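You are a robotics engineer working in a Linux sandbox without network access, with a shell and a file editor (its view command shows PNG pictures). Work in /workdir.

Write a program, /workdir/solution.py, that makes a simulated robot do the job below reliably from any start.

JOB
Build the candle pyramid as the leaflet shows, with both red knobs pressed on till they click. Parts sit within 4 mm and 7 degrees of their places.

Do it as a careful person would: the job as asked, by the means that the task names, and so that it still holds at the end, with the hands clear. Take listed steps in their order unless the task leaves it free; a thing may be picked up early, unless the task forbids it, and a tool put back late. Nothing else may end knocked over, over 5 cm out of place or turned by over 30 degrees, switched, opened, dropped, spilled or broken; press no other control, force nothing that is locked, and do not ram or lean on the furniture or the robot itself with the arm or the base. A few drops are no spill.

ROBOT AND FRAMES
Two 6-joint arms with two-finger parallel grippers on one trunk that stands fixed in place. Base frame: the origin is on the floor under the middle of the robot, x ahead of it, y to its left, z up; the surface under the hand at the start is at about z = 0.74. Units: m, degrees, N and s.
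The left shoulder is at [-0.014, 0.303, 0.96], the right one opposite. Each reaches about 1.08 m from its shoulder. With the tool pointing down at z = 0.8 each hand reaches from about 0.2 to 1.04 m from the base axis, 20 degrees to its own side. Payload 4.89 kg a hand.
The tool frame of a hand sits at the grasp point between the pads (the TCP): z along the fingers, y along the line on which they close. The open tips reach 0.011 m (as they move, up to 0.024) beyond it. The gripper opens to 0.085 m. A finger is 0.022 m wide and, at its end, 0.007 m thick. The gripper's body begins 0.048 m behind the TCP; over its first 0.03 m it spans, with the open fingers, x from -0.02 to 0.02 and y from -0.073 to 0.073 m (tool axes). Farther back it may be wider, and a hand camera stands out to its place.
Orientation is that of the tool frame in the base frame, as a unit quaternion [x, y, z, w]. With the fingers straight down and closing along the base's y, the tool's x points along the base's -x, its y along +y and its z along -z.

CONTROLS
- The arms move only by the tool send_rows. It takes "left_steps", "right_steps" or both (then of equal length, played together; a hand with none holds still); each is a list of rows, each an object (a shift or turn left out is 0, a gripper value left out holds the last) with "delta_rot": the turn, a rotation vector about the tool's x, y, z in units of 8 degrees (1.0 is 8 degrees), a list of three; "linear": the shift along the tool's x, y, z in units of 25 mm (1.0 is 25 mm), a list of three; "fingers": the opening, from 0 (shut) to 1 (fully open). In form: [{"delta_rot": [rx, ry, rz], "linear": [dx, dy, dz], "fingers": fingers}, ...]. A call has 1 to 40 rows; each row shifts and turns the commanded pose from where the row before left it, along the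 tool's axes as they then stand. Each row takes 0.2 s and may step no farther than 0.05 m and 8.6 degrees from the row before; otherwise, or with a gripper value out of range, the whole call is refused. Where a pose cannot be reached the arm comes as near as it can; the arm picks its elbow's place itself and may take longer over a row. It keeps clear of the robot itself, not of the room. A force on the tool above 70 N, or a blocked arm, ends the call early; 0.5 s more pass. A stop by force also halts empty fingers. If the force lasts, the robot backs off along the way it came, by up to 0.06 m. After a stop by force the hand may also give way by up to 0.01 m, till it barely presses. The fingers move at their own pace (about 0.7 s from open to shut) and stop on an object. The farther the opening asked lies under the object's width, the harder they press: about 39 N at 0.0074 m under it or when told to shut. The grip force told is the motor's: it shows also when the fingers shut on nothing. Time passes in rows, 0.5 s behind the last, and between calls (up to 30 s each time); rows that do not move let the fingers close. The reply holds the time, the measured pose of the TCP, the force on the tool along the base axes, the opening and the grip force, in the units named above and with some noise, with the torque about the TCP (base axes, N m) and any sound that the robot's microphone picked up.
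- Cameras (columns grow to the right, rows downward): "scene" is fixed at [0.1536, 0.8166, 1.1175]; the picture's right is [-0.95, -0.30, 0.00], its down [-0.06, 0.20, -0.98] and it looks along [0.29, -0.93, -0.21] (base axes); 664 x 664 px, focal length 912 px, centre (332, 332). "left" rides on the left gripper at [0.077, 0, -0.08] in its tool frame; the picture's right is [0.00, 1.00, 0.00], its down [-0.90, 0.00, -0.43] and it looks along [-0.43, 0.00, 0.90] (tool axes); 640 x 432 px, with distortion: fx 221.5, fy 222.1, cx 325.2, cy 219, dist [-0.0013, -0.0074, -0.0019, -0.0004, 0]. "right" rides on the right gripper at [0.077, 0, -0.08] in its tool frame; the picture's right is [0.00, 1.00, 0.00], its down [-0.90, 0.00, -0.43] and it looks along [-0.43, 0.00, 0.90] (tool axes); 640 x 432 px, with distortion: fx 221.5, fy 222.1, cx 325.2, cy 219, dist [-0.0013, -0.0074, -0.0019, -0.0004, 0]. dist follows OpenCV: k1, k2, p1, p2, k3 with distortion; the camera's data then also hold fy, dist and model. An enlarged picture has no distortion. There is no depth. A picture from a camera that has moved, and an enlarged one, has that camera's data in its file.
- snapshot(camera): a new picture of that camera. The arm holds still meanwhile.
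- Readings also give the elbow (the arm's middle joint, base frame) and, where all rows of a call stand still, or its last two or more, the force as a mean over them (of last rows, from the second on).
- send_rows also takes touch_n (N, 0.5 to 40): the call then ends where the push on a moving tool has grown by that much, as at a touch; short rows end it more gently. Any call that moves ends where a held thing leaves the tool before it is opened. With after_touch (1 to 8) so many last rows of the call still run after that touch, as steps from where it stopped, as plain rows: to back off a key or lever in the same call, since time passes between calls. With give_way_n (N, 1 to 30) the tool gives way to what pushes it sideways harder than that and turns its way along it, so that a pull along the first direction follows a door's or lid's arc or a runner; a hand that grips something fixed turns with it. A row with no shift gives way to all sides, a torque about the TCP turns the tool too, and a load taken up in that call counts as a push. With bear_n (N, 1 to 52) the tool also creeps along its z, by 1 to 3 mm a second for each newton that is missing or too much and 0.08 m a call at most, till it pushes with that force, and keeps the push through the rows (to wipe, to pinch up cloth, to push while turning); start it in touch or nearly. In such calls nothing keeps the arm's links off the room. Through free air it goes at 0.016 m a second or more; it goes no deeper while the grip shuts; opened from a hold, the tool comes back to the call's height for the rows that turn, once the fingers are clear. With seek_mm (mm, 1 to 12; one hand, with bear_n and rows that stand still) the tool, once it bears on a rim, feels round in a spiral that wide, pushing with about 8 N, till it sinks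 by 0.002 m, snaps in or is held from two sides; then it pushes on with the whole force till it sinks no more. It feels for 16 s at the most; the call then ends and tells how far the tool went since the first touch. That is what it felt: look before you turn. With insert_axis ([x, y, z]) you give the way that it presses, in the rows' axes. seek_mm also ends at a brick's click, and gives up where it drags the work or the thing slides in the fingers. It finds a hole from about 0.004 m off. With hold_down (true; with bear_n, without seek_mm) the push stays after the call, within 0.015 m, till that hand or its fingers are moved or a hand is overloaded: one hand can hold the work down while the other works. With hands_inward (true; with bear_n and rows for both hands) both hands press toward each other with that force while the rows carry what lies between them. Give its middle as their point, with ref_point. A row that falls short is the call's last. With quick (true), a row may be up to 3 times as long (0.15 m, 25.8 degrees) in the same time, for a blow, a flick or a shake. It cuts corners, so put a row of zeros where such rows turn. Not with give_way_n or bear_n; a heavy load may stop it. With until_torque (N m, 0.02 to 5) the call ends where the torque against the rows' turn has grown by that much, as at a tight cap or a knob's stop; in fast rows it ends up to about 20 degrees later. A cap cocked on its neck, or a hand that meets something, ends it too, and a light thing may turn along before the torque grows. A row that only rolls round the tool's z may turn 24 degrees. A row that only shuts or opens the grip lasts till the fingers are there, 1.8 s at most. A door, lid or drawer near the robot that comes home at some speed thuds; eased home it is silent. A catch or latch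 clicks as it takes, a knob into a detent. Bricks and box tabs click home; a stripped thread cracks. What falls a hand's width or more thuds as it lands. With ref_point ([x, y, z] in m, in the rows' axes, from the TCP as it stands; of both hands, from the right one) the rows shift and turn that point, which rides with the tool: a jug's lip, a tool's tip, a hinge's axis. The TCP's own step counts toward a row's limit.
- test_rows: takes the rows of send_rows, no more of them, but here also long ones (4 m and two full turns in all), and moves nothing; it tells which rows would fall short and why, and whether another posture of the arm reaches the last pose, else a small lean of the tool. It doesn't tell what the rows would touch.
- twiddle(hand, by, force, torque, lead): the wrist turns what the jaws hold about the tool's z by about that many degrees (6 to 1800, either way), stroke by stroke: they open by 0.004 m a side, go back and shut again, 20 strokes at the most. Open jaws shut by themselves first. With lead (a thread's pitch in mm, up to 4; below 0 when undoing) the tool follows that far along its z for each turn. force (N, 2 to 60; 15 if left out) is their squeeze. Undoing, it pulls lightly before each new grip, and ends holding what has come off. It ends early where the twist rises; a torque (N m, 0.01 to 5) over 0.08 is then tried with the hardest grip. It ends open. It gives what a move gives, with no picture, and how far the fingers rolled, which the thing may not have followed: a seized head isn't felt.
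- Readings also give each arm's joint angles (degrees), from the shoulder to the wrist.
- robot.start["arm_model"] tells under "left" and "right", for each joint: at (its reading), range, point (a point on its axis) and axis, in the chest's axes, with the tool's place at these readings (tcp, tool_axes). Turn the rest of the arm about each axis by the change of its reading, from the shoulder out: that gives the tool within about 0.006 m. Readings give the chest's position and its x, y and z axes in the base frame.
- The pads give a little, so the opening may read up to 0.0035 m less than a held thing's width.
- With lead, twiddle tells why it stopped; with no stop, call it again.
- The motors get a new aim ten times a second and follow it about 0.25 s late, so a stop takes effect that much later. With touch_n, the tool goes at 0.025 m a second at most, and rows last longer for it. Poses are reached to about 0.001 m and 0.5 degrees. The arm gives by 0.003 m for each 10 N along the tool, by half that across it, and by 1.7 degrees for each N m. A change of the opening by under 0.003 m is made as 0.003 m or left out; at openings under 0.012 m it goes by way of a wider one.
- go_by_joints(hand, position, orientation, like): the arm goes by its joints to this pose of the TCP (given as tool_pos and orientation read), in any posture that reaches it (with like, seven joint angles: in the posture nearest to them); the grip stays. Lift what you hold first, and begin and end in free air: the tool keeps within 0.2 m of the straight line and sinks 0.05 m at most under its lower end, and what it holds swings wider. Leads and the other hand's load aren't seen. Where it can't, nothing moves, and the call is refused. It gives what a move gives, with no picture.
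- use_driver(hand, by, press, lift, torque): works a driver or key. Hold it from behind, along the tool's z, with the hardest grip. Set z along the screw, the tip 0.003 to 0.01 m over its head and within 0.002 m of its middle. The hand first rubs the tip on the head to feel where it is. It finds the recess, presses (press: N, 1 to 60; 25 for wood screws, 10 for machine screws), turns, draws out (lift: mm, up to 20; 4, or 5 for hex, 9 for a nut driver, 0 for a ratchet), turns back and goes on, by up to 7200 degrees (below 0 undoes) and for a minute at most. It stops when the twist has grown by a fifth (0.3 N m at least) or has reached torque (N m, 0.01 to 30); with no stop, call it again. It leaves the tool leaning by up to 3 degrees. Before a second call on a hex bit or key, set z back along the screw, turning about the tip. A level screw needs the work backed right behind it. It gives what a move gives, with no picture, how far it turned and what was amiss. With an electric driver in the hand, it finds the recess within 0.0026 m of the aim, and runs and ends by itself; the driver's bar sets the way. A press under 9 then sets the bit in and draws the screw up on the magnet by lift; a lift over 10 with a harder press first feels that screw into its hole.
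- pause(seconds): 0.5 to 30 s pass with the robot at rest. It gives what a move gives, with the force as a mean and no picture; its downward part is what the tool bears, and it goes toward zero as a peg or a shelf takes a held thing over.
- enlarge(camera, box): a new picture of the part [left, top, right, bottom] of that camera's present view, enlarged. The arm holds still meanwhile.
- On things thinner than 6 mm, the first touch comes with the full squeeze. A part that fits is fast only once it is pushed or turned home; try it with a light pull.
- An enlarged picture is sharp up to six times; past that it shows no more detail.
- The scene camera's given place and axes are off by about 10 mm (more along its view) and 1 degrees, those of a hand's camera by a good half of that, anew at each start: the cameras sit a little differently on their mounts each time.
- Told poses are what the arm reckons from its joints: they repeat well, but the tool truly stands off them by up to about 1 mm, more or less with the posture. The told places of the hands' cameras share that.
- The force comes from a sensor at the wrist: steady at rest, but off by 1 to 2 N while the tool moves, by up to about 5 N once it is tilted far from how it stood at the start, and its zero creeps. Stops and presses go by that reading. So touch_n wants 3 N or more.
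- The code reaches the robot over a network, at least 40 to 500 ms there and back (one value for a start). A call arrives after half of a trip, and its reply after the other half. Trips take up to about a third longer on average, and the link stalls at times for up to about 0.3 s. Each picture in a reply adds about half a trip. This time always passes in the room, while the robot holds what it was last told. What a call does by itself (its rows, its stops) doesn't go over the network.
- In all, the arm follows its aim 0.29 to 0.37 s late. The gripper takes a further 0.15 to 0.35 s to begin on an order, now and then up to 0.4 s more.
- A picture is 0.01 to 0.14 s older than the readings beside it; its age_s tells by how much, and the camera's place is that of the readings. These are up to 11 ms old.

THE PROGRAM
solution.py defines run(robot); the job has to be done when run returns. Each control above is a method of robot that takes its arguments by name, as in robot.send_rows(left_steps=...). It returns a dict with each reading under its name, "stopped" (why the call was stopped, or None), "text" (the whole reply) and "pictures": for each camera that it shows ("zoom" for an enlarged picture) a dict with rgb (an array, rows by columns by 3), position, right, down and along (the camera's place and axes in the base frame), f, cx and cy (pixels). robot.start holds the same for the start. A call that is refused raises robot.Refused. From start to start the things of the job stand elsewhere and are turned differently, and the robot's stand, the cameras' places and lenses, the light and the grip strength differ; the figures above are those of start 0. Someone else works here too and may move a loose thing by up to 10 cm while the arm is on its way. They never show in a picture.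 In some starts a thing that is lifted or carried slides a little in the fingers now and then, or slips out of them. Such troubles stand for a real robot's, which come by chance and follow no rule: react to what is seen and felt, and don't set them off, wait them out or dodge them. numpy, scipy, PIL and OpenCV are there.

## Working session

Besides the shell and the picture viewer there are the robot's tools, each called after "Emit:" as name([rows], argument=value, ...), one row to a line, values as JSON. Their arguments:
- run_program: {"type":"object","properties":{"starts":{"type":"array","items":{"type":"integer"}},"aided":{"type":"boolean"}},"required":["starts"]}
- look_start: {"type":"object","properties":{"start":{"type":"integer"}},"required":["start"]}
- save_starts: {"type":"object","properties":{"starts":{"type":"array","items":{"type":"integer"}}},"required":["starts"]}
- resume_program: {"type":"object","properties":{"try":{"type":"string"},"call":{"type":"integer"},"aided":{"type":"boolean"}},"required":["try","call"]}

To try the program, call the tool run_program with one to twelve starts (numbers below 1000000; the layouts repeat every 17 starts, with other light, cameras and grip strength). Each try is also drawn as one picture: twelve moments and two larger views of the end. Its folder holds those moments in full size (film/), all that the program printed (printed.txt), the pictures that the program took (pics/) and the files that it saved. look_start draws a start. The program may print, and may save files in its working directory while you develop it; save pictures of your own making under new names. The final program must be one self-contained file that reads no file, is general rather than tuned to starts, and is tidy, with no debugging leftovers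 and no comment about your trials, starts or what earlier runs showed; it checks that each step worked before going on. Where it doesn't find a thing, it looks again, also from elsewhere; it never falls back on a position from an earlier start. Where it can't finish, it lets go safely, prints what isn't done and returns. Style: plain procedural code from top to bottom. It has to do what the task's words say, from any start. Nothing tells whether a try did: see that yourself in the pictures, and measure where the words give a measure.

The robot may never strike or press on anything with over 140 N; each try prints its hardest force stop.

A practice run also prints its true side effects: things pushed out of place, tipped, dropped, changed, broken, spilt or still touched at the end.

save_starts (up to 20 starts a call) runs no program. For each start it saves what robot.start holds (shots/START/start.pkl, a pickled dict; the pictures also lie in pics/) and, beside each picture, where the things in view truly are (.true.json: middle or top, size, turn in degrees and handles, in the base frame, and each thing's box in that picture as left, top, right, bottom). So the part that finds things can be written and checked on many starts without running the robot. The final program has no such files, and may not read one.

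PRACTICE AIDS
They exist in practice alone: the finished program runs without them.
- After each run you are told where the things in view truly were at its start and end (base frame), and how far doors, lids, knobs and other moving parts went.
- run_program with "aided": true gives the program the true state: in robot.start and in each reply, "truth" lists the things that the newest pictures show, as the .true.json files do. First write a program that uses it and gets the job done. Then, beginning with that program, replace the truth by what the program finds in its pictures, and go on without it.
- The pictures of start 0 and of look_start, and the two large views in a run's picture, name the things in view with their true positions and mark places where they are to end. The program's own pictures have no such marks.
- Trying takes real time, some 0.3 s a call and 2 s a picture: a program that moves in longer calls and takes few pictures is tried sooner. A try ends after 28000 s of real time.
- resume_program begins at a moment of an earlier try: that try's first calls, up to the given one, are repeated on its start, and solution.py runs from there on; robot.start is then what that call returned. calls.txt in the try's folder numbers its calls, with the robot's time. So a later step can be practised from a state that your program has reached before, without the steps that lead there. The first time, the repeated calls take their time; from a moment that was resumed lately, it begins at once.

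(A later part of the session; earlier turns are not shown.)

View /workdir/v/a.png

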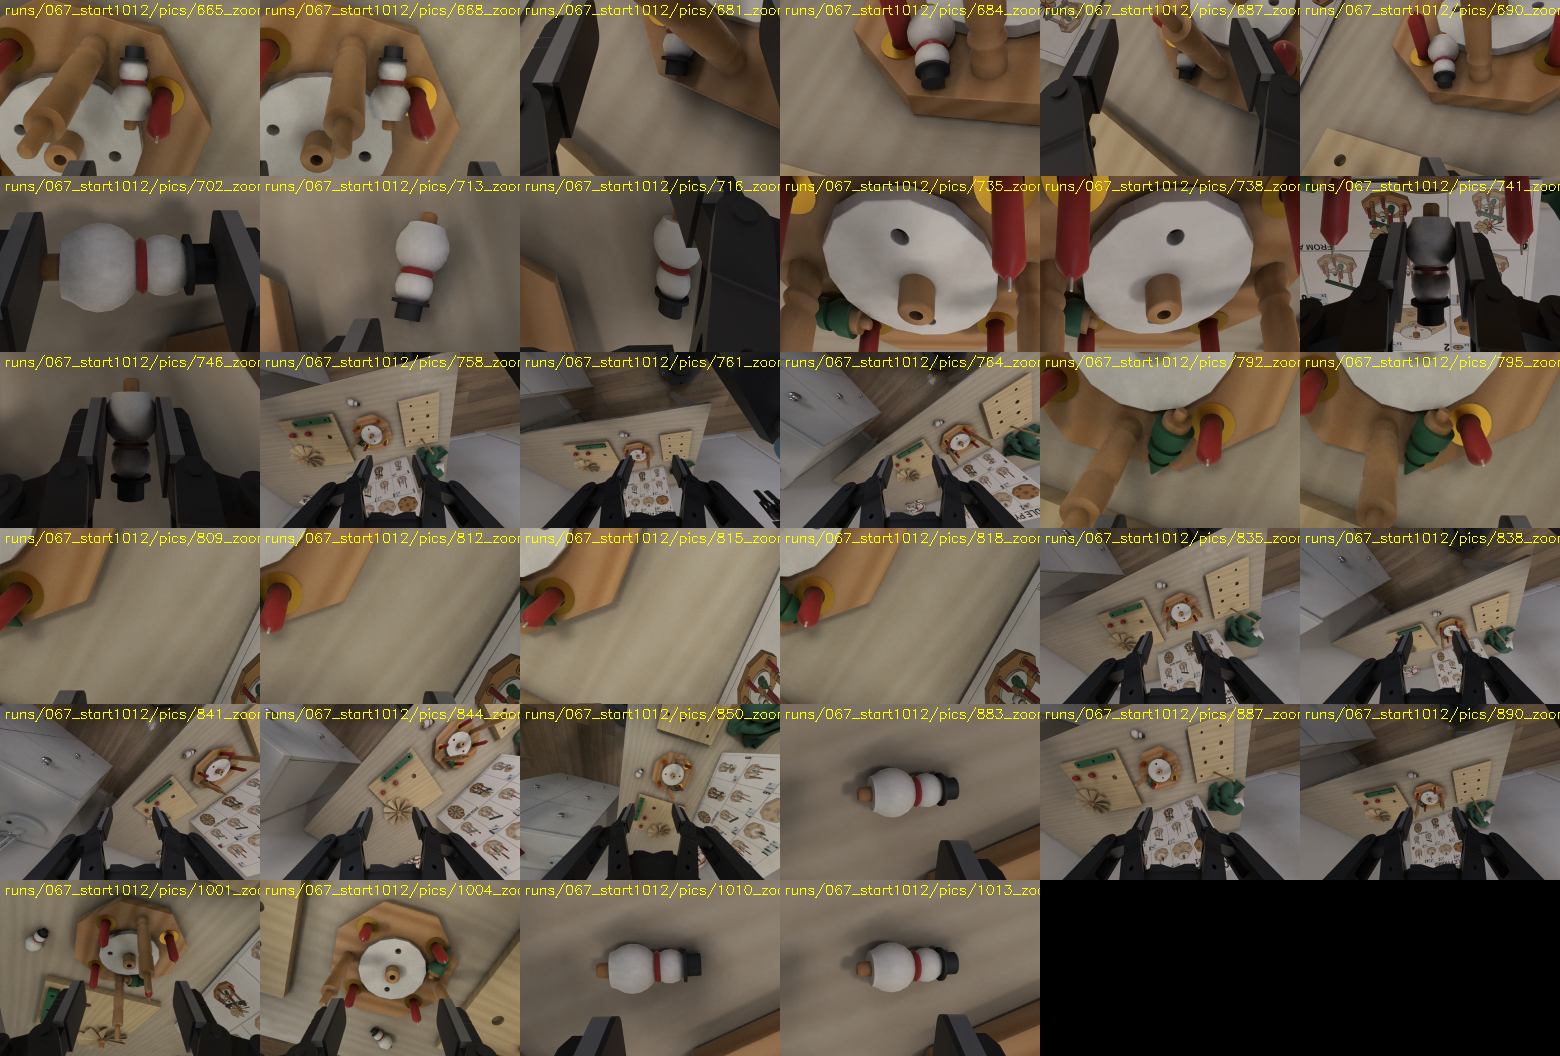

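```bash
cd /workdir; sed -n 1,290p dev/f_plan.py
```

```text
# ---------------------------------------------------------------- routes and grasps

# For each kind: where along its axis it is gripped (from, best, to), its width there, how far the finger tips
# pass that point, and the height on the part under which the tips must not go (all mm).
GRIP = {'tree': (15, 18, 20, 26, 8, 8.7), 'snowman': (16, 19, 21, 25, 8, 8.7), 'candle': (35, 45, 53, 14, 12, 20),
        'pillar': (89, 98, 106, 18, 12, 20), 'spindle': (100, 118, 132, 8, 15, 30), 'turntable': (25, 30, 35, 22, 8, 20.5),
        'wheel': (27, 32, 36, 18, 7.5, 23), 'knob': (10, 11, 12, 24, 7, 3), 'beam': (6, 6, 9, 24, 4, 1.5)}
# Other places at which a rod may be gripped to lay it down elsewhere.
SPARE_GRIPS = {'candle': [(20, 28, 36, 14, 12, 0), (4, 10, 18, 14, 12, 0)],
               'spindle': [(z - 12, z, z + 12, 8, 15, 0) for z in (15, 50, 85)],
               'pillar': [(50, 59, 68, 18, 12, 0), (12, 17, 21, 18, 12, 0), (118, 126, 131, 8, 12, 111)]}
SPREAD = 0.012


def obstacles(without=None, cloth=False):
    things = [dict(kind=kind, pose=world[kind]) for kind in ('base', 'leaflet', *PLATE) if kind in world]
    things += [part for part in parts if part is not without and not part.get('hand')]
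    points = [carry(thing['pose'], SKIN[thing['kind']]) for thing in things]
    return cKDTree(np.vstack(points + [world['cloth']] * cloth))


def laden_balls(hand):
    """The gripper, and what it holds, as balls in the tool frame."""
    balls, part = hand_balls(round(reading[hand]['width'], 3)), held(hand)
    if part:
        points = carry(part['grip'], SKIN[part['kind']][::7])
        balls = np.vstack([balls, np.column_stack([points, np.full(len(points), MM)])])
    return balls


def gaps(hand, pose, balls, tree):
    """How far each of the balls, and of the arm's lower links, is from the table, the things on it and the wall."""
    links = posture(hand, pose)[2]
    centres, radii = np.vstack([carry(pose, balls[:, :3]), links[:, :3]]), np.r_[balls[:, 3], links[:, 3]]
    distance = np.minimum(centres[:, 2] - TABLE, radii + 0.02)
    for group, bound in ((radii < 0.012, 0.032), (radii >= 0.012, 0.08)):
        distance[group] = np.minimum(distance[group], tree.query(centres[group], distance_upper_bound=bound)[0])
    return np.minimum(distance - radii, headroom(centres, radii) + 0.02)


def ways(hand, start, goal):
    """Ways from start to goal as corner poses: the direct one, then up, across and down. A load is kept low."""
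    yield [start, goal]
    path, swerves = (goal - start)[:3, 3] * [1, 1, 0], (0, 0.07, -0.07, 0.15, -0.15)
    aside = np.cross(Z, unit(path)) if np.linalg.norm(path) > 0.05 else toward(heading(start[:3, 3] - shoulder[hand]))
    options = itertools.product((0, 0.02, 0.04, 0.07, 0.1, 0.14, 0.19), swerves, swerves)
    for rise, first, last in sorted(options, key=lambda way: way[0] + (0.2 if held(hand) else 0.8) * (abs(way[1]) + abs(way[2]))):
        a, b = (off_wall(hand, raised(pose, max(start[2, 3], goal[2, 3]) + rise - pose[2, 3])) for pose in (start, goal))
        leg = route(hand, a, b, 0.02)
        bends = [within_reach(hand, shifted(leg[k], swerve * aside))
                 for k, swerve in ((len(leg) // 8, first), (-1 - len(leg) // 8, last)) if swerve]
        if all(reachable(hand, bend, -0.003) for bend in bends):
            yield [start, a, *bends, b, goal]


def clear_ways(hand, goal):
    """Lists of poses that lead to a goal: first the mildest ways that are well clear of everything, then the narrow ones."""
    tree, balls = obstacles(cloth=True), laden_balls(hand)
    ends, narrow = min(gaps(hand, pose, balls, tree).min() for pose in (command[hand], goal)), []
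    for corners in ways(hand, command[hand], goal):
        straight_up, straight_down = (int(apart(*leg) < 0.03) for leg in (corners[:2], corners[-2:]))
        level, gap = corners[straight_up:len(corners) - straight_down] if len(corners) > 2 else corners, np.inf
        for pose in itertools.chain(level, *(route(hand, a, b, 0.012) for a, b in zip(level, level[1:]))):
            gap = min(gap, gaps(hand, pose, balls, tree).min())
            if gap < 0.002:
                break
        if gap >= 0.002:
            legs = [route(hand, a, b) + [b] for a, b in zip(corners, corners[1:]) if not np.allclose(a, b, atol=1e-5)]
            poses = sum(legs, []) or [goal]
            if gap >= (min(0.014, ends - 0.001) if len(corners) == 2 and ends > 0.007 else 0.014):
                if held(hand) and len(corners) > 2: log('   carry', [np.round(c[:3, 3], 2).tolist() for c in corners])
                yield poses
            else:
                narrow.append((gap, poses))
    yield from (poses for _, poses in sorted(narrow, key=lambda way: -way[0]))


def fly_to_any(robot, hand, goals):
    """Goes to the first of some poses that there is a way to; tells whether there was one."""
    for goal in goals:
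        for poses in itertools.islice(clear_ways(hand, goal), 24):
            verdict = test(robot, hand, poses)
            if 'fall short' not in verdict:
                send(robot, hand, poses, rest=1)
                return True
            if 'no clear posture' in verdict:
                break
    return False


def fly(robot, hand, goal):
    if not fly_to_any(robot, hand, [goal]):
        raise Trouble(f'the {hand} hand has no clear way')


def preset(robot, hand, width):
    """Sets empty fingers to an opening, after raising them so far that they catch nothing."""
    if abs(reading[hand]['width'] - width) < 0.003:
        return
    tree = obstacles()
    balls = np.vstack([hand_balls(round(opening, 3)) for opening in np.linspace(reading[hand]['width'], width, 8)])
    for rise in np.arange(0, 0.16, 0.01):
        pose = within_reach(hand, raised(command[hand], rise))
        if (tree.query(carry(pose, balls[:, :3]), distance_upper_bound=0.05)[0] - balls[:, 3]).min() > 0.007:
            break
    if rise:
        fly(robot, hand, pose)
    set_fingers(robot, hand, width)


def parking(hand):
    swing = np.clip(heading(world['base'][:3, 3] - shoulder[hand]) - 65 * SIDE[hand], -55, 25)
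    return off_wall(hand, frame([*(shoulder[hand] + 0.33 * toward(swing))[:2], 0.98], pointing(swing)))


def park(robot, hand):
    if apart(command[hand], parking(hand)) > 0.03:
        fly(robot, hand, parking(hand))


def make_room(robot, hand):
    """Parks the other arm."""
    park(robot, other(hand))


def side_grip(slant, low, place, high, width, bite, lowest):
    """A part's pose in the tool, its width, and where the pads may touch it.

    slant is how many degrees the tool is off the part's axis; above zero, the camera is on the high side.
    """
    axes = turn(Y, 180 - slant)
    corner = place - bite * abs(axes[2, 2]) - 11 * abs(axes[0, 2])
    pose = frame((finger_reach(width * MM) - bite * MM) * Z, axes) @ frame(-(place + max(0, lowest - corner)) * MM * Z)
    return pose, width * MM, np.linspace(low * Z, high * Z, 15) * MM


def grips_for(part, seat):
    """Ways to hold a part, mildest first: each is a rating and what side_grip gives."""
    kind, before, after, middle = part['kind'], tilt(part['pose']), tilt(seat), middle_of(part['kind'])
    places = [(GRIP[kind], 151, 0)] + [(place, 98, 0.5) for place in SPARE_GRIPS.get(kind, ()) if min(before, after) > 20]
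    grips = [(extra + 0.00035 * ((before - a) ** 2 + (after - a) ** 2) + 0.004 * min(a, 100), *side_grip(sign * a, *place))
             for place, most, extra in places for a in np.arange(0, most, 7.5) for sign in ((-1, 1) if a else (1,))
             if abs(after - a) < 70 and abs(before - a) < 70]
    if middle[2] < 0.035 and min(before, after) > 60:
        length = 2 * middle[2]
        grips += [(1.5 + 50 * abs(x), frame([x, 0, finger_reach(length) - 0.008], turn(Z, roll) @ turn(Y, 90)) @ frame(-middle),
                   length, middle[None]) for x in (0, 0.005, -0.005) for roll in (90, -90)]
    return sorted(grips, key=lambda grip: grip[0])


def over_table(grip, rest, tips):
    """A grip made so much shallower that the finger tips stay over the table when the part is laid at rest."""
    rest = min((spun(rest, heading(rest[2, :3]) + a) for a in (0, 180)), key=lambda pose: (pose @ inv(grip))[2, 2])
    tool = rest @ inv(grip)
    return inv(raised(tool, max(0, TABLE + 0.0003 - (carry(tool, tips[:, :3])[:, 2] - tips[:, 3]).min()))) @ rest


def firmness(points, width):
    """How far (mm) the best of some points in the tool's frame is inside the pads' edges."""
    return np.minimum(0.011 - abs(points[:, 0]), finger_reach(width) - points[:, 2]).max() / MM


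def risk(hand, pose, width, rise, tree, cloth):
    """A rating of the way straight down to a pose with the fingers so wide open; infinite where it cannot be gone."""
    if not (reachable(hand, pose) and reachable(hand, raised(pose, rise), 0.002)):
        return np.inf
    balls = hand_balls(round(width, 3))
    (*_, roll), stretch, links = posture(hand, pose)
    needed = np.where(np.r_[balls[:, 3], links[:, 3]] > 0.0045, 0.005, 0.0007)
    total = 25 * max(0, stretch - 0.77) + 0.01 * max(0, abs(roll) - 130)
    for height in np.arange(0, rise, 0.012):
        gap = gaps(hand, raised(pose, height), balls, tree) - needed
        if gap.min() < 0:
            return np.inf
        total += 0.03 * (np.maximum(0, 1 - gap / 0.01) ** 2).sum()
    if cloth.n:
        total += 0.05 * (cloth.query(carry(pose, balls[:, :3]), distance_upper_bound=0.045)[0] < balls[:, 3] + 0.004).sum()
    return total


def rise_for(hold, tool):
    """How far the tool has to rise for the finger tips to be well over the part that it has held at this pose."""
    tips = carry(tool, hand_balls(round(hold['width'] + SPREAD, 3))[:, :3])[:, 2].min()
    return max(0.03, carry(tool @ hold['grip'], SKIN[hold['kind']])[:, 2].max() + 0.012 - tips)


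def turns_for(kind):
    """The turns about its own axis with which a part may go into its seat."""
    return np.arange(0, 360, PERIOD.get(kind, 15))


def placing_risk(hold, seat, depth, spare, tree, cloth):
    tool = seat @ inv(hold['grip'])
    if tool[2, 2] > -0.25:
        return np.inf
    return risk(hold['hand'], raised(tool, spare), hold['width'] + SPREAD, max(rise_for(hold, tool), depth + 0.015), tree, cloth)


def room_for(part, seat, depth):
    return placing_risk(part, seat, depth, 0.005, obstacles(), cKDTree(world['cloth'])) < np.inf


def choose_turn(part, seat, depth):
    """The turn with which the held part is best put into its seat."""
    tree, cloth = obstacles(), cKDTree(world['cloth'])

    def cost(turned):
        rating = placing_risk(part, spun(seat, turned), depth, 0.001, tree, cloth)
        if rating == np.inf:
            rating = 5 + placing_risk(part, spun(seat, turned), depth, 0.005, tree, cloth)
        return rating + 0.002 * posture_change(part['hand'], spun(seat, turned) @ inv(part['grip']))
    least, turned = min((cost(turned), turned) for turned in part['turned'] + turns_for(part['kind']))
    if least == np.inf:
        raise Trouble(f"the {part['kind']} cannot be put in as it lies in the fingers")
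    return turned


def choose_grasp(part, seat, depth, limit=np.inf, hands=HANDS):
    """The best way to take a part so that it can be put straight into a seat: hand, grip, and where to pick it."""
    kind, pose, best = part['kind'], part['pose'], dict(cost=limit)
    tree, cloth = obstacles(part), cKDTree(world['cloth'])
    if abs(tilt(pose) - 90) > 60:
        spins = np.arange(0, 360, {'beam': 180, 'turntable': 22.5}.get(kind, 15))
    else:
        spins = heading(pose[2, :3]) + np.array([0, 12, -12, 25, -25, 180, 192, 168, 205, 155])
    for (effort, plain, width, touched), hand in itertools.product(grips_for(part, seat), hands):
        rough, places = effort + 0.3 * (apart(command[hand], parking(hand)) < 0.03), {}
        tips = np.vstack([hand_balls(round(width + more, 3)) for more in (0, SPREAD)])
        if tilt(seat) > 20:
            plain = over_table(plain, seat, tips)
        for spin in spins:
            tool = spun(pose, spin) @ inv(plain)
            if rough > best['cost'] or tool[2, 2] > -0.4 or not reachable(hand, tool):
                continue
            for _ in range(5):
                tool = raised(tool, max(0, 0.0013 - gaps(hand, tool, tips[tips[:, 2] > finger_reach(width) - 0.011], tree).min()))
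            hold = dict(kind=kind, hand=hand, grip=inv(tool) @ pose, width=width, pick=tool)
            firm, rise = firmness(carry(hold['grip'], touched), width), rise_for(hold, tool)
            cost = rough + 0.25 * max(0, 6.5 - firm) ** 2 + 0.002 * posture_change(hand, tool)
            cost += sum(0.7 for tried in failed if tried[:2] == (kind, hand) and (tried[2] * tool)[:3, :3].sum() > 2.7)
            if firm > 2 and cost < best['cost']:
                cost += risk(hand, tool, width + SPREAD, rise, tree, cloth)
            if firm <= 2 or cost >= best['cost']:
                continue
            for turned in turns_for(kind) - spin * (kind not in PERIOD):
                key = (round(turned + spin) % 360, *np.round(hold['grip'][:3, 3], 3))
                if key not in places:
                    places[key] = placing_risk(hold, spun(seat, turned), depth, 0.001, tree, cloth)
                if cost + places[key] < best['cost']:
                    best = dict(hold, cost=cost + places[key], rise=rise, turned=turned, firm=firm)
    return best if 'hand' in best else None


def resting_places(part):
    """Poses in which a part can be laid down on a clear spot of the table, nearest to the base first."""
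    kind, things = part['kind'], obstacles(part, cloth=True).data
    room = cKDTree(things[:, :2]).query(world['table'])[0] - np.linalg.norm(SKIN[kind] - middle_of(kind), axis=1).max()
    spots = sorted(world['table'][room > 0.025], key=lambda spot: np.linalg.norm(spot - world['base'][:2, 3]))
    chosen = []
    for spot in spots:
        if len(chosen) < 5 and all(np.linalg.norm(spot - earlier) > 0.07 for earlier in chosen):
            chosen.append(spot)
    slants = [RESTS[kind][0][0]] + [85] * int(kind == 'knob' and tilt(part['pose']) > 100)
    return [frame([*spot, 0], turn(Z, a)) @ resting(kind, slant, TABLE)
            for slant in slants for spot in chosen for a in range(0, 360, 30)]


def choose_relay(part, seat, depth, limit):
    """A pose on the table from which a part is much easier to put into its seat, and the way to lay it there."""
    best = None, None
    for rest in resting_places(part) if choose_grasp(part, part['pose'], 0) else ():
        kept, part['pose'] = part['pose'], rest
        onward = choose_grasp(part, seat, depth, min(limit, 3.3))
        part['pose'] = kept
        plan = onward and choose_grasp(part, rest, 0, limit - onward['cost'])
        if plan:
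            best, limit = (rest, plan), plan['cost'] + onward['cost'] - 0.3
            if plan['cost'] < 1.3:
                break
    return best


def strokes_for(part):
    """Shifts along the table that would bring a part farther into the open, each with its gain."""
    skin, things = carry(part['pose'], SKIN[part['kind']][::5]), obstacles(part, cloth=True).data
    low, tall = (cKDTree(things[things[:, 2] > skin[:, 2].min() + height, :2]) for height in (0.004, 0.05))
    table, middle = cKDTree(world['table']), skin.mean(0)
```

```bash
cd /workdir/dev; cat off.py; cat t61.py; cat t60.py; cat sub.py; grep -n "SUNK\|^RESTS\|^PERIOD\|^FIGURES\|^RODS\|^COUNT" e_find.py d_see.py | head -30; sed -n '/^def loose_part/,/^def /p;/^def resting(/,/^def /p;/^def refit/,/^def /p;/^def find_boards/,/^def /p;/^def find_all/,/^def /p' e_find.py d_see.py; nproc
```

```text
import glob,sys,pickle,json,time
for _f in sorted(glob.glob('/workdir/dev/[a-k]_*.py')): exec(compile(open(_f).read(),_f,'exec'))
np.set_printoptions(precision=4,suppress=True,linewidth=200)
def log(*a): print(*[round(float(x),4) if isinstance(x,(float,np.floating)) else x for x in a])
shoulder.update(left=np.array([.06,.42,.96]),right=np.array([.06,-.42,.96])); mount.update(left=CAMERA,right=CAMERA)
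def load(run,n):
    f=glob.glob(f'/workdir/runs/{run}/v{n:03d}.pkl')[0]
    d=pickle.load(open(f,'rb')); d['rgb']=cv2.imread(f[:-4]+'.png')[:,:,::-1].copy()
    d['image']=cv2.GaussianBlur(d['rgb'].astype(np.float32),(0,0),0.7)+8
    d['size']=np.array(d['rgb'].shape[1::-1])
    if 'near' not in d: d['near']=depth_map(d)
    return d
def draw(view,pts,im=None,col=(0,255,0),scale=1):
    if im is None: im=cv2.resize(view['rgb'][:,:,::-1],None,fx=scale,fy=scale,interpolation=cv2.INTER_CUBIC)
    for u in project(view,pts): cv2.circle(im,tuple(np.round(((u+.5)*scale-.5)*16).astype(int).clip(-99999,99999).tolist()),12,col,-1,cv2.LINE_AA,4)
    return im
def overlay(view,kind,pose,im=None,col=(255,255,0),scale=1,others=()):
    P=carry(pose,outline(kind,carry(inv(pose),view['camera'][:3,3])/MM)[:,:3]*MM)
    return draw(view,P[in_sight(view,P)],im,col,scale)
def truth(s):
    T={}
    for c in ('scene','left','right'):
        for t in json.load(open(f'/workdir/shots/{s%17}/pics/000_{c}.true.json'))['things']: T[(t['name'],tuple(t['centre']))]=t
    return list(T.values())
sys.path.append('/workdir')
from mont import mont
def state(run):
    d=glob.glob(f'/workdir/runs/{run}')[0]
    st=pickle.load(open(d+'/state.pkl','rb')); mount.update(st['mount']); table_colour.update(st['table']); world.clear(); world['base']=st['base']; parts.clear(); shoulder.update(st['shoulder'])
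    import re
    ns=[int(x) for l in open(d+'/log.txt') if 'overview' in l for x in re.findall(r'\d+',l.split('overview')[1])]
    V=[load(run,n) for n in ns]
    for h in HANDS: learn_table_colour(h,[v for v in V if v['hand']==h])
    return V
NAMES={'thin candle':'candle','turned pillar':'pillar','wooden tree':'tree','wooden snowman':'snowman','thin spindle':'spindle','white turntable':'turntable','green beam':'beam','vane wheel':'wheel','round knob':'knob'}
MID={'candle':31.5,'pillar':66,'tree':27.5,'snowman':26.5,'spindle':70,'turntable':19.5,'beam':6,'wheel':20,'knob':10.5}
def err(s,kind,pose):
    c=carry(pose,MID[kind]*MM*Z); T=[t for t in truth(s) if NAMES.get(t['name'])==kind]
    if not T: return -1.
    return min(np.linalg.norm(c-t['centre']) for t in T)/MM
for _h in HANDS: lens[_h]=dict(f=221.5,centre=np.array([325.,219]),size=np.array([640,432])); command[_h]=frame([.4,-.6*SIDE[_h],1.06],pointing(0)); reading[_h]=dict(pose=command[_h],width=.085,squeeze=0)
def scatter(sets,title='',W=620,H=520):
    A=np.vstack([s[0] for s in sets if len(s[0])]); lo,hi=A.min(0),A.max(0); pad=(hi-lo)*.04+1e-9; lo=lo-pad; hi=hi+pad
    im=np.full((H,W,3),255,np.uint8); f=lambda p:(int((p[0]-lo[0])/(hi[0]-lo[0])*W),int(H-(p[1]-lo[1])/(hi[1]-lo[1])*H))
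    for k in (0,1):
        st=10**np.floor(np.log10((hi-lo)[k]/3)); st*=5 if (hi-lo)[k]/st>20 else 2 if (hi-lo)[k]/st>12 else 1
        for x in np.arange(np.ceil(lo[k]/st)*st,hi[k],st):
            a,b=((x,lo[1]),(x,hi[1])) if k==0 else ((lo[0],x),(hi[0],x)); cv2.line(im,f(a),f(b),(220,220,220)); cv2.putText(im,f'{x:.3g}',(f(a)[0]+2,f(a)[1]-3),0,.4,(0,0,0))
    for P,c,r in sets:
        for p in P: cv2.circle(im,f(p),r,c,-1)
    cv2.putText(im,title,(200,14),0,.55,(0,0,0)); return im
def loadstate(run,call):
    S,t=pickle.load(open(f'/workdir/runs/{run}/state{call}.pkl','rb'))
    for k in S:
        if isinstance(S[k],dict): globals()[k].clear(); globals()[k].update(S[k])
        else: globals()[k][:]=S[k]
    for p in parts:
        if 'seat' in p: p['seat']=next(s for s in SEATS if s[0]==p['seat'][0] and s[2][:2]==p['seat'][2][:2])
def dry():
    g=globals(); g['test']=lambda *a:''
    def send(robot,hand,poses,width=None,**k):
        for i,p in enumerate(poses):
            a,s,l=posture(hand,p); print('   ',i+1,hand,p[:3,3].round(3),a.round(),round(s,3),reachable(hand,p),'wrist',l[0,:3].round(2))
        if poses: command[hand]=poses[-1]; reading[hand]['pose']=poses[-1]
    g['send']=send
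    class Stop(Exception): pass
    def look(*a,**k): print('look'); return None
    g['look']=look
def loadview(run,call,n):
    loadstate(run,call); d=pickle.load(open(f'/workdir/runs/{run}/v{n:03d}.pkl','rb'))
    world.update(d['world']); parts[:]=d['parts']
    for p in parts:
        if 'seat' in p: p['seat']=next(s for s in SEATS if s[0]==p['seat'][0] and s[2][:2]==p['seat'][2][:2])
    return d
def plot(centre,half=0.2,extra=(),S=500):
    im=np.full((S,S,3),255,np.uint8); f=lambda P:np.int32((np.asarray(centre[:2])-P[:,:2])[:,::-1]/half*S/2+S/2)
    for u in f(world['table']): cv2.circle(im,tuple(u.tolist()),1,(220,220,220),-1)
    for u in f(world['cloth']): cv2.circle(im,tuple(u.tolist()),1,(0,140,0),-1)
    P=obstacles().data; P=P[np.argsort(P[:,2])]
    for u,z in zip(f(P),P[:,2]):
        t=min(1,(z-.74)/.14); cv2.circle(im,tuple(u.tolist()),1,(int(255*(1-t)),int(160*(1-t)),int(255*t)),-1)
    for Q,c in extra:
        for u in f(np.atleast_2d(Q)): cv2.circle(im,tuple(u.tolist()),2,c,-1)
    return im
import pickle,glob,numpy as np
e=lambda M:np.abs(M[:3,:3]@M[:3,:3].T-np.eye(3)).max()
for n in (56,57,58,59):
    d=pickle.load(open(f'/workdir/runs/064_start338/v{n:03d}.pkl','rb')); print(n,'tool %.1e told %.1e grip %.1e'%(e(d['tool']),e(d['told']),e(d['thing']['grip'])))
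for r in sorted(glob.glob('/workdir/runs/06[1-4]*')):
    worst={}
    for f in sorted(glob.glob(r+'/v*.pkl')):
        d=pickle.load(open(f,'rb'))
        for k,M in [('base',d['world'].get('base',np.eye(4)))]+[(p['kind'],p['pose']) for p in d['parts']]: worst[k]=max(worst.get(k,0),e(M))
    print(r[-12:],' '.join(f'{k[:4]}:{v:.0e}' for k,v in worst.items()))
from off import *
run='064_start338'; loadstate(run,229)
v=load(run,60); part=v['thing']; T=v['tool']
print(posture('right',T)[0])
pads = carry(inv(part['grip']), (finger_reach(part['width']) - 0.009) * Z); P=T@part['grip']
anchor = spun(P, heading(part['grip'][1, :3]) - 90) @ frame(pads * Z)
P2=anchor@frame(np.array([5.56,-1.5,3.84])*MM,Rotation.from_rotvec([-6.66,39.87,-1.76],degrees=True).as_matrix())@inv(anchor)@P
g=inv(T)@P2; T2=P@inv(g); print(posture('right',T2)[0],reachable('right',T2),T2[:3,2])
G=raised(part['came_from']@inv(g),0.025); print(posture('right',G)[0],reachable('right',G),G[:3,2],G[:3,3])
for X_ in (T,T2,G):
    print(np.degrees(Rotation.from_matrix(posture_axes('right',posture('right',X_)[0]).T@X_[:3,:3]).magnitude()))
a,b=raised(T2,0.88-T2[2,3]),raised(G,0.88-G[2,3])
R=[a]+route('right',a,b)+[b]
print([round(np.degrees(Rotation.from_matrix(p[:3,:3].T@q[:3,:3]).magnitude()),2) for p,q in zip(R,R[1:])])
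def sub(f,a,b):
    s=open(f).read(); assert s.count(a)==1,(f,s.count(a),a); open(f,'w').write(s.replace(a,b))
def func(f,name,new):
    import re
    s=open(f).read(); m=re.search(r'^def '+name+r'\(.*?(?=^\S|\Z)',s[s.index('def '+name+'('):].replace('\ndef ','\n\0def ').replace('\0',''),re.S|re.M)
    i=s.index('def '+name+'('); n=re.search(r'\n\n\n+(?=\S)',s[i:]); j=i+n.start() if n else len(s.rstrip())
    open(f,'w').write(s[:i]+new.strip('\n')+s[j:])
e_find.py:196:COUNT = {'turntable': 1, 'beam': 1, 'candle': 4, 'knob': 2, 'wheel': 1, 'spindle': 1, 'pillar': 2, 'tree': 1, 'snowman': 1}
e_find.py:197:SUNK = {'turntable': 10, 'candle': 11, 'pillar': 10, 'spindle': 11, 'tree': 7, 'snowman': 7}
e_find.py:198:FIGURES, RODS = ('tree', 'snowman'), ('candle', 'pillar', 'spindle')
e_find.py:199:PERIOD = {'turntable': 180, 'beam': 180, 'wheel': 36}
e_find.py:200:RESTS = {'tree': [(99, 15), (60, 20)], 'snowman': [(99, 15), (60, 20)], 'candle': [(90, 10)], 'pillar': [(90, 5)],
e_find.py:232:    found = [(frame((BOARD - SUNK[kind] * MM) * Z), BOARD)] if kind in SUNK else []
e_find.py:250:    return dict(kind=kind, pose=pose, floor=(pose[2, 3] + SUNK[kind] * MM) * (tilt(pose) < 8) if kind in SUNK else 0)
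def find_boards(views):
    """Finds the two peg boards. They stand side by side along the wall, which tells where that is."""
    chart = atlas(views, world['base'][:3, 3], 0.55)
    for kind, (a, b) in PLATE.items():
        pattern = marks(lines(rectangle(a - 8, b - 8, 0), 6), PALE, 1) + marks(lines(rectangle(a + 10, b + 10, -10), 6), PALE, -1)
        score, pose = match(chart, pattern, [frame(BOARD * Z, turn(Z, a)) for a in range(0, 180, 3)])[0]
        pose, share = fit(dict(kind=kind, pose=pose), views, (3, 3, 0, 0, 0, 1.5))
        log(kind, score, share)
        if score > 0.3 and share > 0.4:
            world[kind] = pose
    if all(kind in world for kind in PLATE):
        a, b = (world[kind][:3, 3] for kind in PLATE)
        world['back'] = frame((a + b) / 2, turn(Z, heading(a + b) + wrap(heading(a - b) + 90 - heading(a + b), 180)))


def find_leaflet(views):
def resting(kind, slant, ground):
    """A part's pose when its axis is so far off the vertical, its middle over the origin and its lowest point on the ground."""
    pose = frame(axes=turn(Y, slant)) @ frame(-middle_of(kind))
    return raised(pose, ground - carry(pose, SKIN[kind])[:, 2].min())


def attitudes_of(kind):
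def loose_part(kind, pose):
    """A record of a part; its floor is the height under which it is hidden in a hole."""
    return dict(kind=kind, pose=pose, floor=(pose[2, 3] + SUNK[kind] * MM) * (tilt(pose) < 8) if kind in SUNK else 0)


def slabs():
def refit(part, views, slack):
    """A part's pose from views of it, and the share of its outline found; it may be some slack (mm) off."""
    kind, lean, spin = part['kind'], sway(part['kind'], slack), 4 * (part['kind'] in PERIOD)

    def fitted(start):
        thing = dict(part, pose=start)
        free = fit(thing, views, (slack, slack, slack, lean, lean, spin), start @ frame(middle_of(kind)))
        level = fit(thing, views, (slack, slack, 0.7, 1, 1, spin)) if tilt(start) < 8 else free
        return level if level[1] > free[1] - 0.08 else free
    (pose, share), starts = fitted(part['pose']), []
    if kind == 'wheel':
        starts = [spun(part['pose'], a) for a in (9, 18, -9)]
    elif kind in RODS and tilt(pose) <= 20:
        starts = [pose @ frame(shift * MM * Z) for shift in (-3, -1.5, 1.5, 3)]
    elif kind in RODS and share > 0.3:
        ends = pose, pose @ frame(2 * middle_of(kind), turn(X, 180))
        starts = [end @ frame(shift * MM * Z) for end in ends[:1 if kind == 'spindle' else 2] for shift in range(-24, 25, 8)]
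    elif kind == 'turntable' and len(built(*FIGURES)) < 2:
        angles = np.arange(-90, 90, 2)
        clear = np.array([hollowness(views, spun(pose, a)) for a in angles])
        angles = angles[(clear > max(0.3, 0.6 * clear.max())) & (clear == ndimage.maximum_filter1d(clear, 11, mode='wrap'))]
        log('   holes', clear.max(), angles)
        if len(angles):
            return best_fit([fitted(spun(pose, a)) for a in angles])
    return best_fit([(pose, share), *map(fitted, starts)])


def borne(kind, pose, things):
def find_all(views, close):
    """Takes stock of the furnishings and of all parts that are not yet built in, from views of the table and of the base."""
    if 'leaflet' not in world:
        find_leaflet(views)
    find_boards(views)
    chart = atlas(views, world['base'][:3, 3], 0.55)
    for kind, count in COUNT.items():
        found, share = find_loose(chart, kind, count - len(built(kind))), 1
        for part in found:
            pose, share = refit(part, views, 2.5)
            if kind in FIGURES and share < 0.5:
                part.update(find_near(part, views)[0])
            elif tilt(part['pose']) < 8:
                part['pose'] = pose
        log('  last', kind, share)
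        if close and (share < 0.5 or len(found + built(kind)) < count):
            stray = find_stray(kind, close)
            found = found[:count - len(built(kind)) - 1] + [stray] if stray else found
        parts.extend(found)
    world['cloth'] = find_cloth(chart)
    bare = (level_slice(chart, TABLE)[BARE] > 100) & table_top(chart)
    bare = cv2.morphologyEx(np.uint8(bare | covered(chart, slabs() + parts, 0.02)), cv2.MORPH_CLOSE, disc(0.01))
    world['table'] = chart['corner'] + 4 * CELL * np.argwhere(cv2.erode(bare, disc(0.045), borderValue=0)[::4, ::4])

# ---------------------------------------------------------------- pictures

def as_view(hand, picture):
2
```

```bash
cd /workdir; ls -d runs/06[3-6]_*; ls runs/066_start523 | grep state | tr '\n' ' '; grep -n "review\|TROUBLE" runs/06[56]_*/log.txt | cut -c1-170 | head -70; sed -n '/^def review/,/^def adopt/p;/^def fill/,/^def take_stock/p;/^def run/,$p' dev/j_build.py
```

```text
runs/063_start334
runs/063_start336
runs/063_start338
runs/063_start339
runs/063_start341
runs/063_start342
runs/064_start336
runs/064_start338
runs/064_start339
runs/064_start341
runs/065_start408
runs/065_start411
runs/065_start412
runs/065_start413
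runs/065_start414
runs/065_start415
runs/065_start416
runs/065_start417
runs/065_start418
runs/065_start420
runs/065_start422
runs/065_start423
runs/066_start511
runs/066_start512
runs/066_start514
runs/066_start517
runs/066_start521
runs/066_start523
runs/066_start525
runs/066_start526
state110.pkl state158.pkl state212.pkl state262.pkl state314.pkl state366.pkl state420.pkl state473.pkl state527.pkl state573.pkl state624.pkl state660.pkl state717.pkl state73.pkl runs/065_start408/log.txt:107:[415|266] TROUBLE the tree is not in its seat
runs/065_start408/log.txt:111:[470|303] review [62, 63, 64] 0.94 [ 0.13 -0.01  0.05]
runs/065_start408/log.txt:112:[470|303]   review snowman 0.81 [0.95 0.54 0.22]
runs/065_start408/log.txt:114:[470|303]   review turntable 0.92 [ 0.42 -0.06  1.47]
runs/065_start408/log.txt:233:[1107|711] review [121, 122, 123] 0.89 [ 0.34  0.26 -0.13]
runs/065_start408/log.txt:234:[1107|711]   review snowman 0.78 [0.77 1.04 0.21]
runs/065_start408/log.txt:235:[1107|711]   review tree 0.77 [0.46 0.37 0.33]
runs/065_start408/log.txt:236:[1107|711]   review turntable 0.87 [ 0.18 -0.33  1.04]
runs/065_start408/log.txt:237:[1107|711]   review candle 0.89 [ 0.04 -0.26  1.05]
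runs/065_start408/log.txt:238:[1107|711]   review candle 0.89 [ 0.23 -0.39  0.25]
runs/065_start408/log.txt:239:[1107|711]   review candle 0.92 [0.17 0.05 0.32]
runs/065_start408/log.txt:240:[1107|711]   review candle 0.9 [ 0.66 -0.    0.32]
runs/065_start408/log.txt:241:[1107|711]   review pillar 0.72 [ 0.37 -0.14  0.57]
runs/065_start408/log.txt:242:[1107|711]   review pillar 0.84 [ 0.63 -0.34  0.1 ]
runs/065_start408/log.txt:297:[1406|927] review [160, 161, 162] 0.93 [-0.06 -0.29 -0.29]
runs/065_start408/log.txt:298:[1406|927]   review snowman 0.84 [0.61 1.17 0.23]
runs/065_start408/log.txt:299:[1406|927]   review tree 0.77 [0.08 0.2  0.37]
runs/065_start408/log.txt:300:[1406|927]   review turntable 0.91 [0.2  0.28 0.88]
runs/065_start408/log.txt:301:[1406|927]   review candle 0.99 [0.36 0.08 0.88]
runs/065_start408/log.txt:302:[1406|927]   review candle 1.0 [ 1.1  -2.9   2.35]
runs/065_start408/log.txt:305:[1417|933]   review candle 0.96 [ 0.08 -0.83  0.63]
runs/065_start408/log.txt:306:[1417|933]   review candle 0.93 [ 0.09 -0.12  0.52]
runs/065_start408/log.txt:307:[1417|933]   review pillar 0.76 [0.54 0.44 0.22]
runs/065_start408/log.txt:308:[1417|933]   review pillar 0.82 [0.33 1.01 0.12]
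runs/065_start408/log.txt:309:[1417|933]   review spindle 0.93 [0.18 1.19 0.3 ]
runs/065_start408/log.txt:310:[1417|933]   review beam 0.98 [0.58 0.32 0.21]
runs/065_start408/log.txt:311:[1417|933]   review knob 0.93 [0.21 0.05 0.1 ]
runs/065_start408/log.txt:312:[1417|933]   review knob 0.85 [0.24 0.12 0.98]
runs/065_start411/log.txt:158:[847|551] review [94, 95, 96] 0.94 [ 0.11  1.23 -0.18]
runs/065_start411/log.txt:159:[847|551]   review snowman 0.62 [0.29 0.34 0.35]
runs/065_start411/log.txt:160:[847|551]   review tree 0.6 [ 0.82 -0.46  0.7 ]
runs/065_start411/log.txt:161:[847|551]   review turntable 0.71 [0.28 0.34 1.28]
runs/065_start411/log.txt:162:[847|551]   review candle 0.72 [ 0.69 -0.43  0.5 ]
runs/065_start411/log.txt:163:[847|551]   review candle 0.7 [ 0.76 -0.85  2.08]
runs/065_start411/log.txt:164:[847|551]   review candle 0.76 [0.3  0.26 0.93]
runs/065_start411/log.txt:165:[847|551]   review candle 0.73 [ 0.36 -0.29  1.13]
runs/065_start411/log.txt:166:[847|551]   review pillar 0.82 [ 0.25 -0.02  0.33]
runs/065_start411/log.txt:167:[847|551]   review pillar 0.67 [0.22 0.4  0.5 ]
runs/065_start411/log.txt:228:[1202|787] review [137, 138, 139] 0.92 [0.03 0.06 0.03]
runs/065_start411/log.txt:229:[1202|787]   review snowman 0.69 [0.36 0.15 0.02]
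runs/065_start411/log.txt:230:[1202|787]   review tree 0.54 [ 0.92 -0.23  0.39]
runs/065_start411/log.txt:231:[1202|787]   review turntable 0.78 [0.25 0.55 1.81]
runs/065_start411/log.txt:232:[1202|787]   review candle 0.81 [ 0.15 -1.35  0.31]
runs/065_start411/log.txt:233:[1202|787]   review candle 0.71 [ 0.39 -0.86  0.2 ]
runs/065_start411/log.txt:234:[1202|787]   review candle 0.76 [ 0.34 -1.03  0.85]
runs/065_start411/log.txt:235:[1202|787]   review candle 0.78 [ 0.2  -1.63  1.58]
runs/065_start411/log.txt:236:[1202|787]   review pillar 0.7 [0.49 0.65 0.1 ]
runs/065_start411/log.txt:237:[1202|787]   review pillar 0.67 [ 0.46 -1.77  1.17]
runs/065_start411/log.txt:238:[1202|787]   review spindle 0.81 [0.47 0.26 0.39]
runs/065_start411/log.txt:239:[1202|787]   review beam 0.78 [0.17 0.24 0.64]
runs/065_start411/log.txt:240:[1202|787]   review knob 0.8 [ 0.46 -0.29  0.43]
runs/065_start411/log.txt:241:[1202|787]   review knob 0.77 [0.26 0.09 0.1 ]
runs/065_start412/log.txt:166:[855|556] review [93, 94, 95] 0.95 [-0.15  0.15  0.29]
runs/065_start412/log.txt:167:[855|556]   review snowman 0.64 [1.09 0.37 0.76]
runs/065_start412/log.txt:168:[855|556]   review tree 0.52 [0.74 0.18 0.36]
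runs/065_start412/log.txt:169:[855|556]   review turntable 0.74 [ 0.25 -0.12  0.92]
runs/065_start412/log.txt:170:[855|556]   review candle 0.63 [ 0.79 -0.22  0.62]
runs/065_start412/log.txt:171:[855|556]   review candle 0.66 [ 0.55 -0.45  0.34]
runs/065_start412/log.txt:172:[855|556]   review candle 0.69 [ 0.19 -1.07  1.98]
runs/065_start412/log.txt:173:[855|556]   review candle 0.73 [0.85 0.11 0.2 ]
runs/065_start412/log.txt:174:[855|556]   review pillar 0.72 [0.29 0.02 0.22]
runs/065_start412/log.txt:175:[855|556]   review pillar 0.82 [ 0.59 -0.07  0.3 ]
runs/065_start412/log.txt:228:[1108|740] TROUBLE the right arm did not get there: stopped in row 8 (right hand): the held thing left the tool; the commanded pose is now t
runs/065_start412/log.txt:232:[1158|776] review [137, 138, 139] 0.91 [-0.04  0.16 -0.  ]
runs/065_start412/log.txt:233:[1158|776]   review snowman 0.55 [1.3  0.09 0.81]
runs/065_start412/log.txt:234:[1158|776]   review tree 0.2 [ 3.94 -0.33  0.61]
runs/065_start412/log.txt:240:[1171|788]   review turntable 0.75 [0.44 0.53 1.41]
runs/065_start412/log.txt:241:[1171|788]   review candle 0.66 [ 0.39 -1.59  0.6 ]
runs/065_start412/log.txt:242:[1171|788]   review candle 0.69 [ 0.52 -1.64  0.72]
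runs/065_start412/log.txt:243:[1171|788]   review candle 0.75 [ 0.66 -1.26  0.52]
def review(robot):
    """Looks at all that is built from three sides, sees to the parts that do not sit well, and gives the views."""
    hand = nearer_hand(world['base'])
    make_room(robot, hand)
    views = list(round_base(robot, hand, ((-90, 0, 0.26, 0), (0, 20, 0.28, 0), (90, 0, 0.26, 0))))
    views = [dict(view, near=depth_map(view, built())) for view in views]
    pose, share = fit(slabs()[0], views, (2, 2, 1, 0.15, 0.15, 1))
    log('review', [v['n'] for v in views], share, (pose - world['base'])[:3, 3] / MM)
    if share < 0.4:
        raise Trouble('the base is not where it was')
    move_base(pose)
    for part in built('wheel') or sorted(built(), key=lambda part: (part['kind'] not in FIGURES, SEATS.index(part['seat']))):
        others = [thing for thing in parts if thing is not part]
        pose, share = refit(part, [dict(view, near=depth_map(view, others)) for view in views], 2)
        log('  review', part['kind'], share, np.array(errors_of(dict(part, pose=pose))))
        silent = part['kind'] == 'knob' and not part['clicked'] and part['pressed'] < 2
        if share < 0.45 or silent or not sits_well(dict(part, pose=pose)):
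            recheck(robot, hand, part)
    return views


def adopt(robot, views):
def fill(robot, seat):
    """Does the next step toward filling a seat."""
    for host in {part['seat'][1] for part in built()} - {'base'}:
        if len(built(host)) < COUNT[host]:
            raise Trouble(f'a {host} has come loose under other parts')
    part, rest = fetch(robot, seat)
    hand = part['hand']
    if rest is not None:
        set_down(robot, part, [spun(rest, part['turned'])])
    else:
        place(robot, part, seat)
        for placed in [part] + [figure for figure in built(*FIGURES) if figure is not part and part['kind'] in FIGURES]:
            secure(robot, hand, placed)
    failed.pop()
    if world.pop('thud', False):
        raise Trouble('something was heard to fall')


def take_stock(robot, attempt):
def run(robot):
    wake(robot)
    setbacks = []
    while len(setbacks) < 20 and setbacks.count(len(built())) < 6:
        try:
            take_stock(robot, len(setbacks))
            while open_seats():
                checkpoint()
                if open_seats()[0][0] in (('spindle',), ('wheel',)):
                    review(robot)
                fill(robot, open_seats()[0])
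            break
        except (Trouble, robot.Refused) as trouble:
            log('TROUBLE', trouble)
            print(f'Setback: {trouble}.')
            setbacks.append(len(built()))
    finish(robot)
    undone = [' or '.join(seat[0]) + ' not in place' for seat in open_seats()]
    undone += [part['kind'] + ' askew' for part in built() if not sits_well(part)]
    undone += ['no click heard from a knob' for part in built('knob') if not part['clicked']]
    print('Not done: ' + ', '.join(undone) + '.' if undone else 'The pyramid is built.')
```

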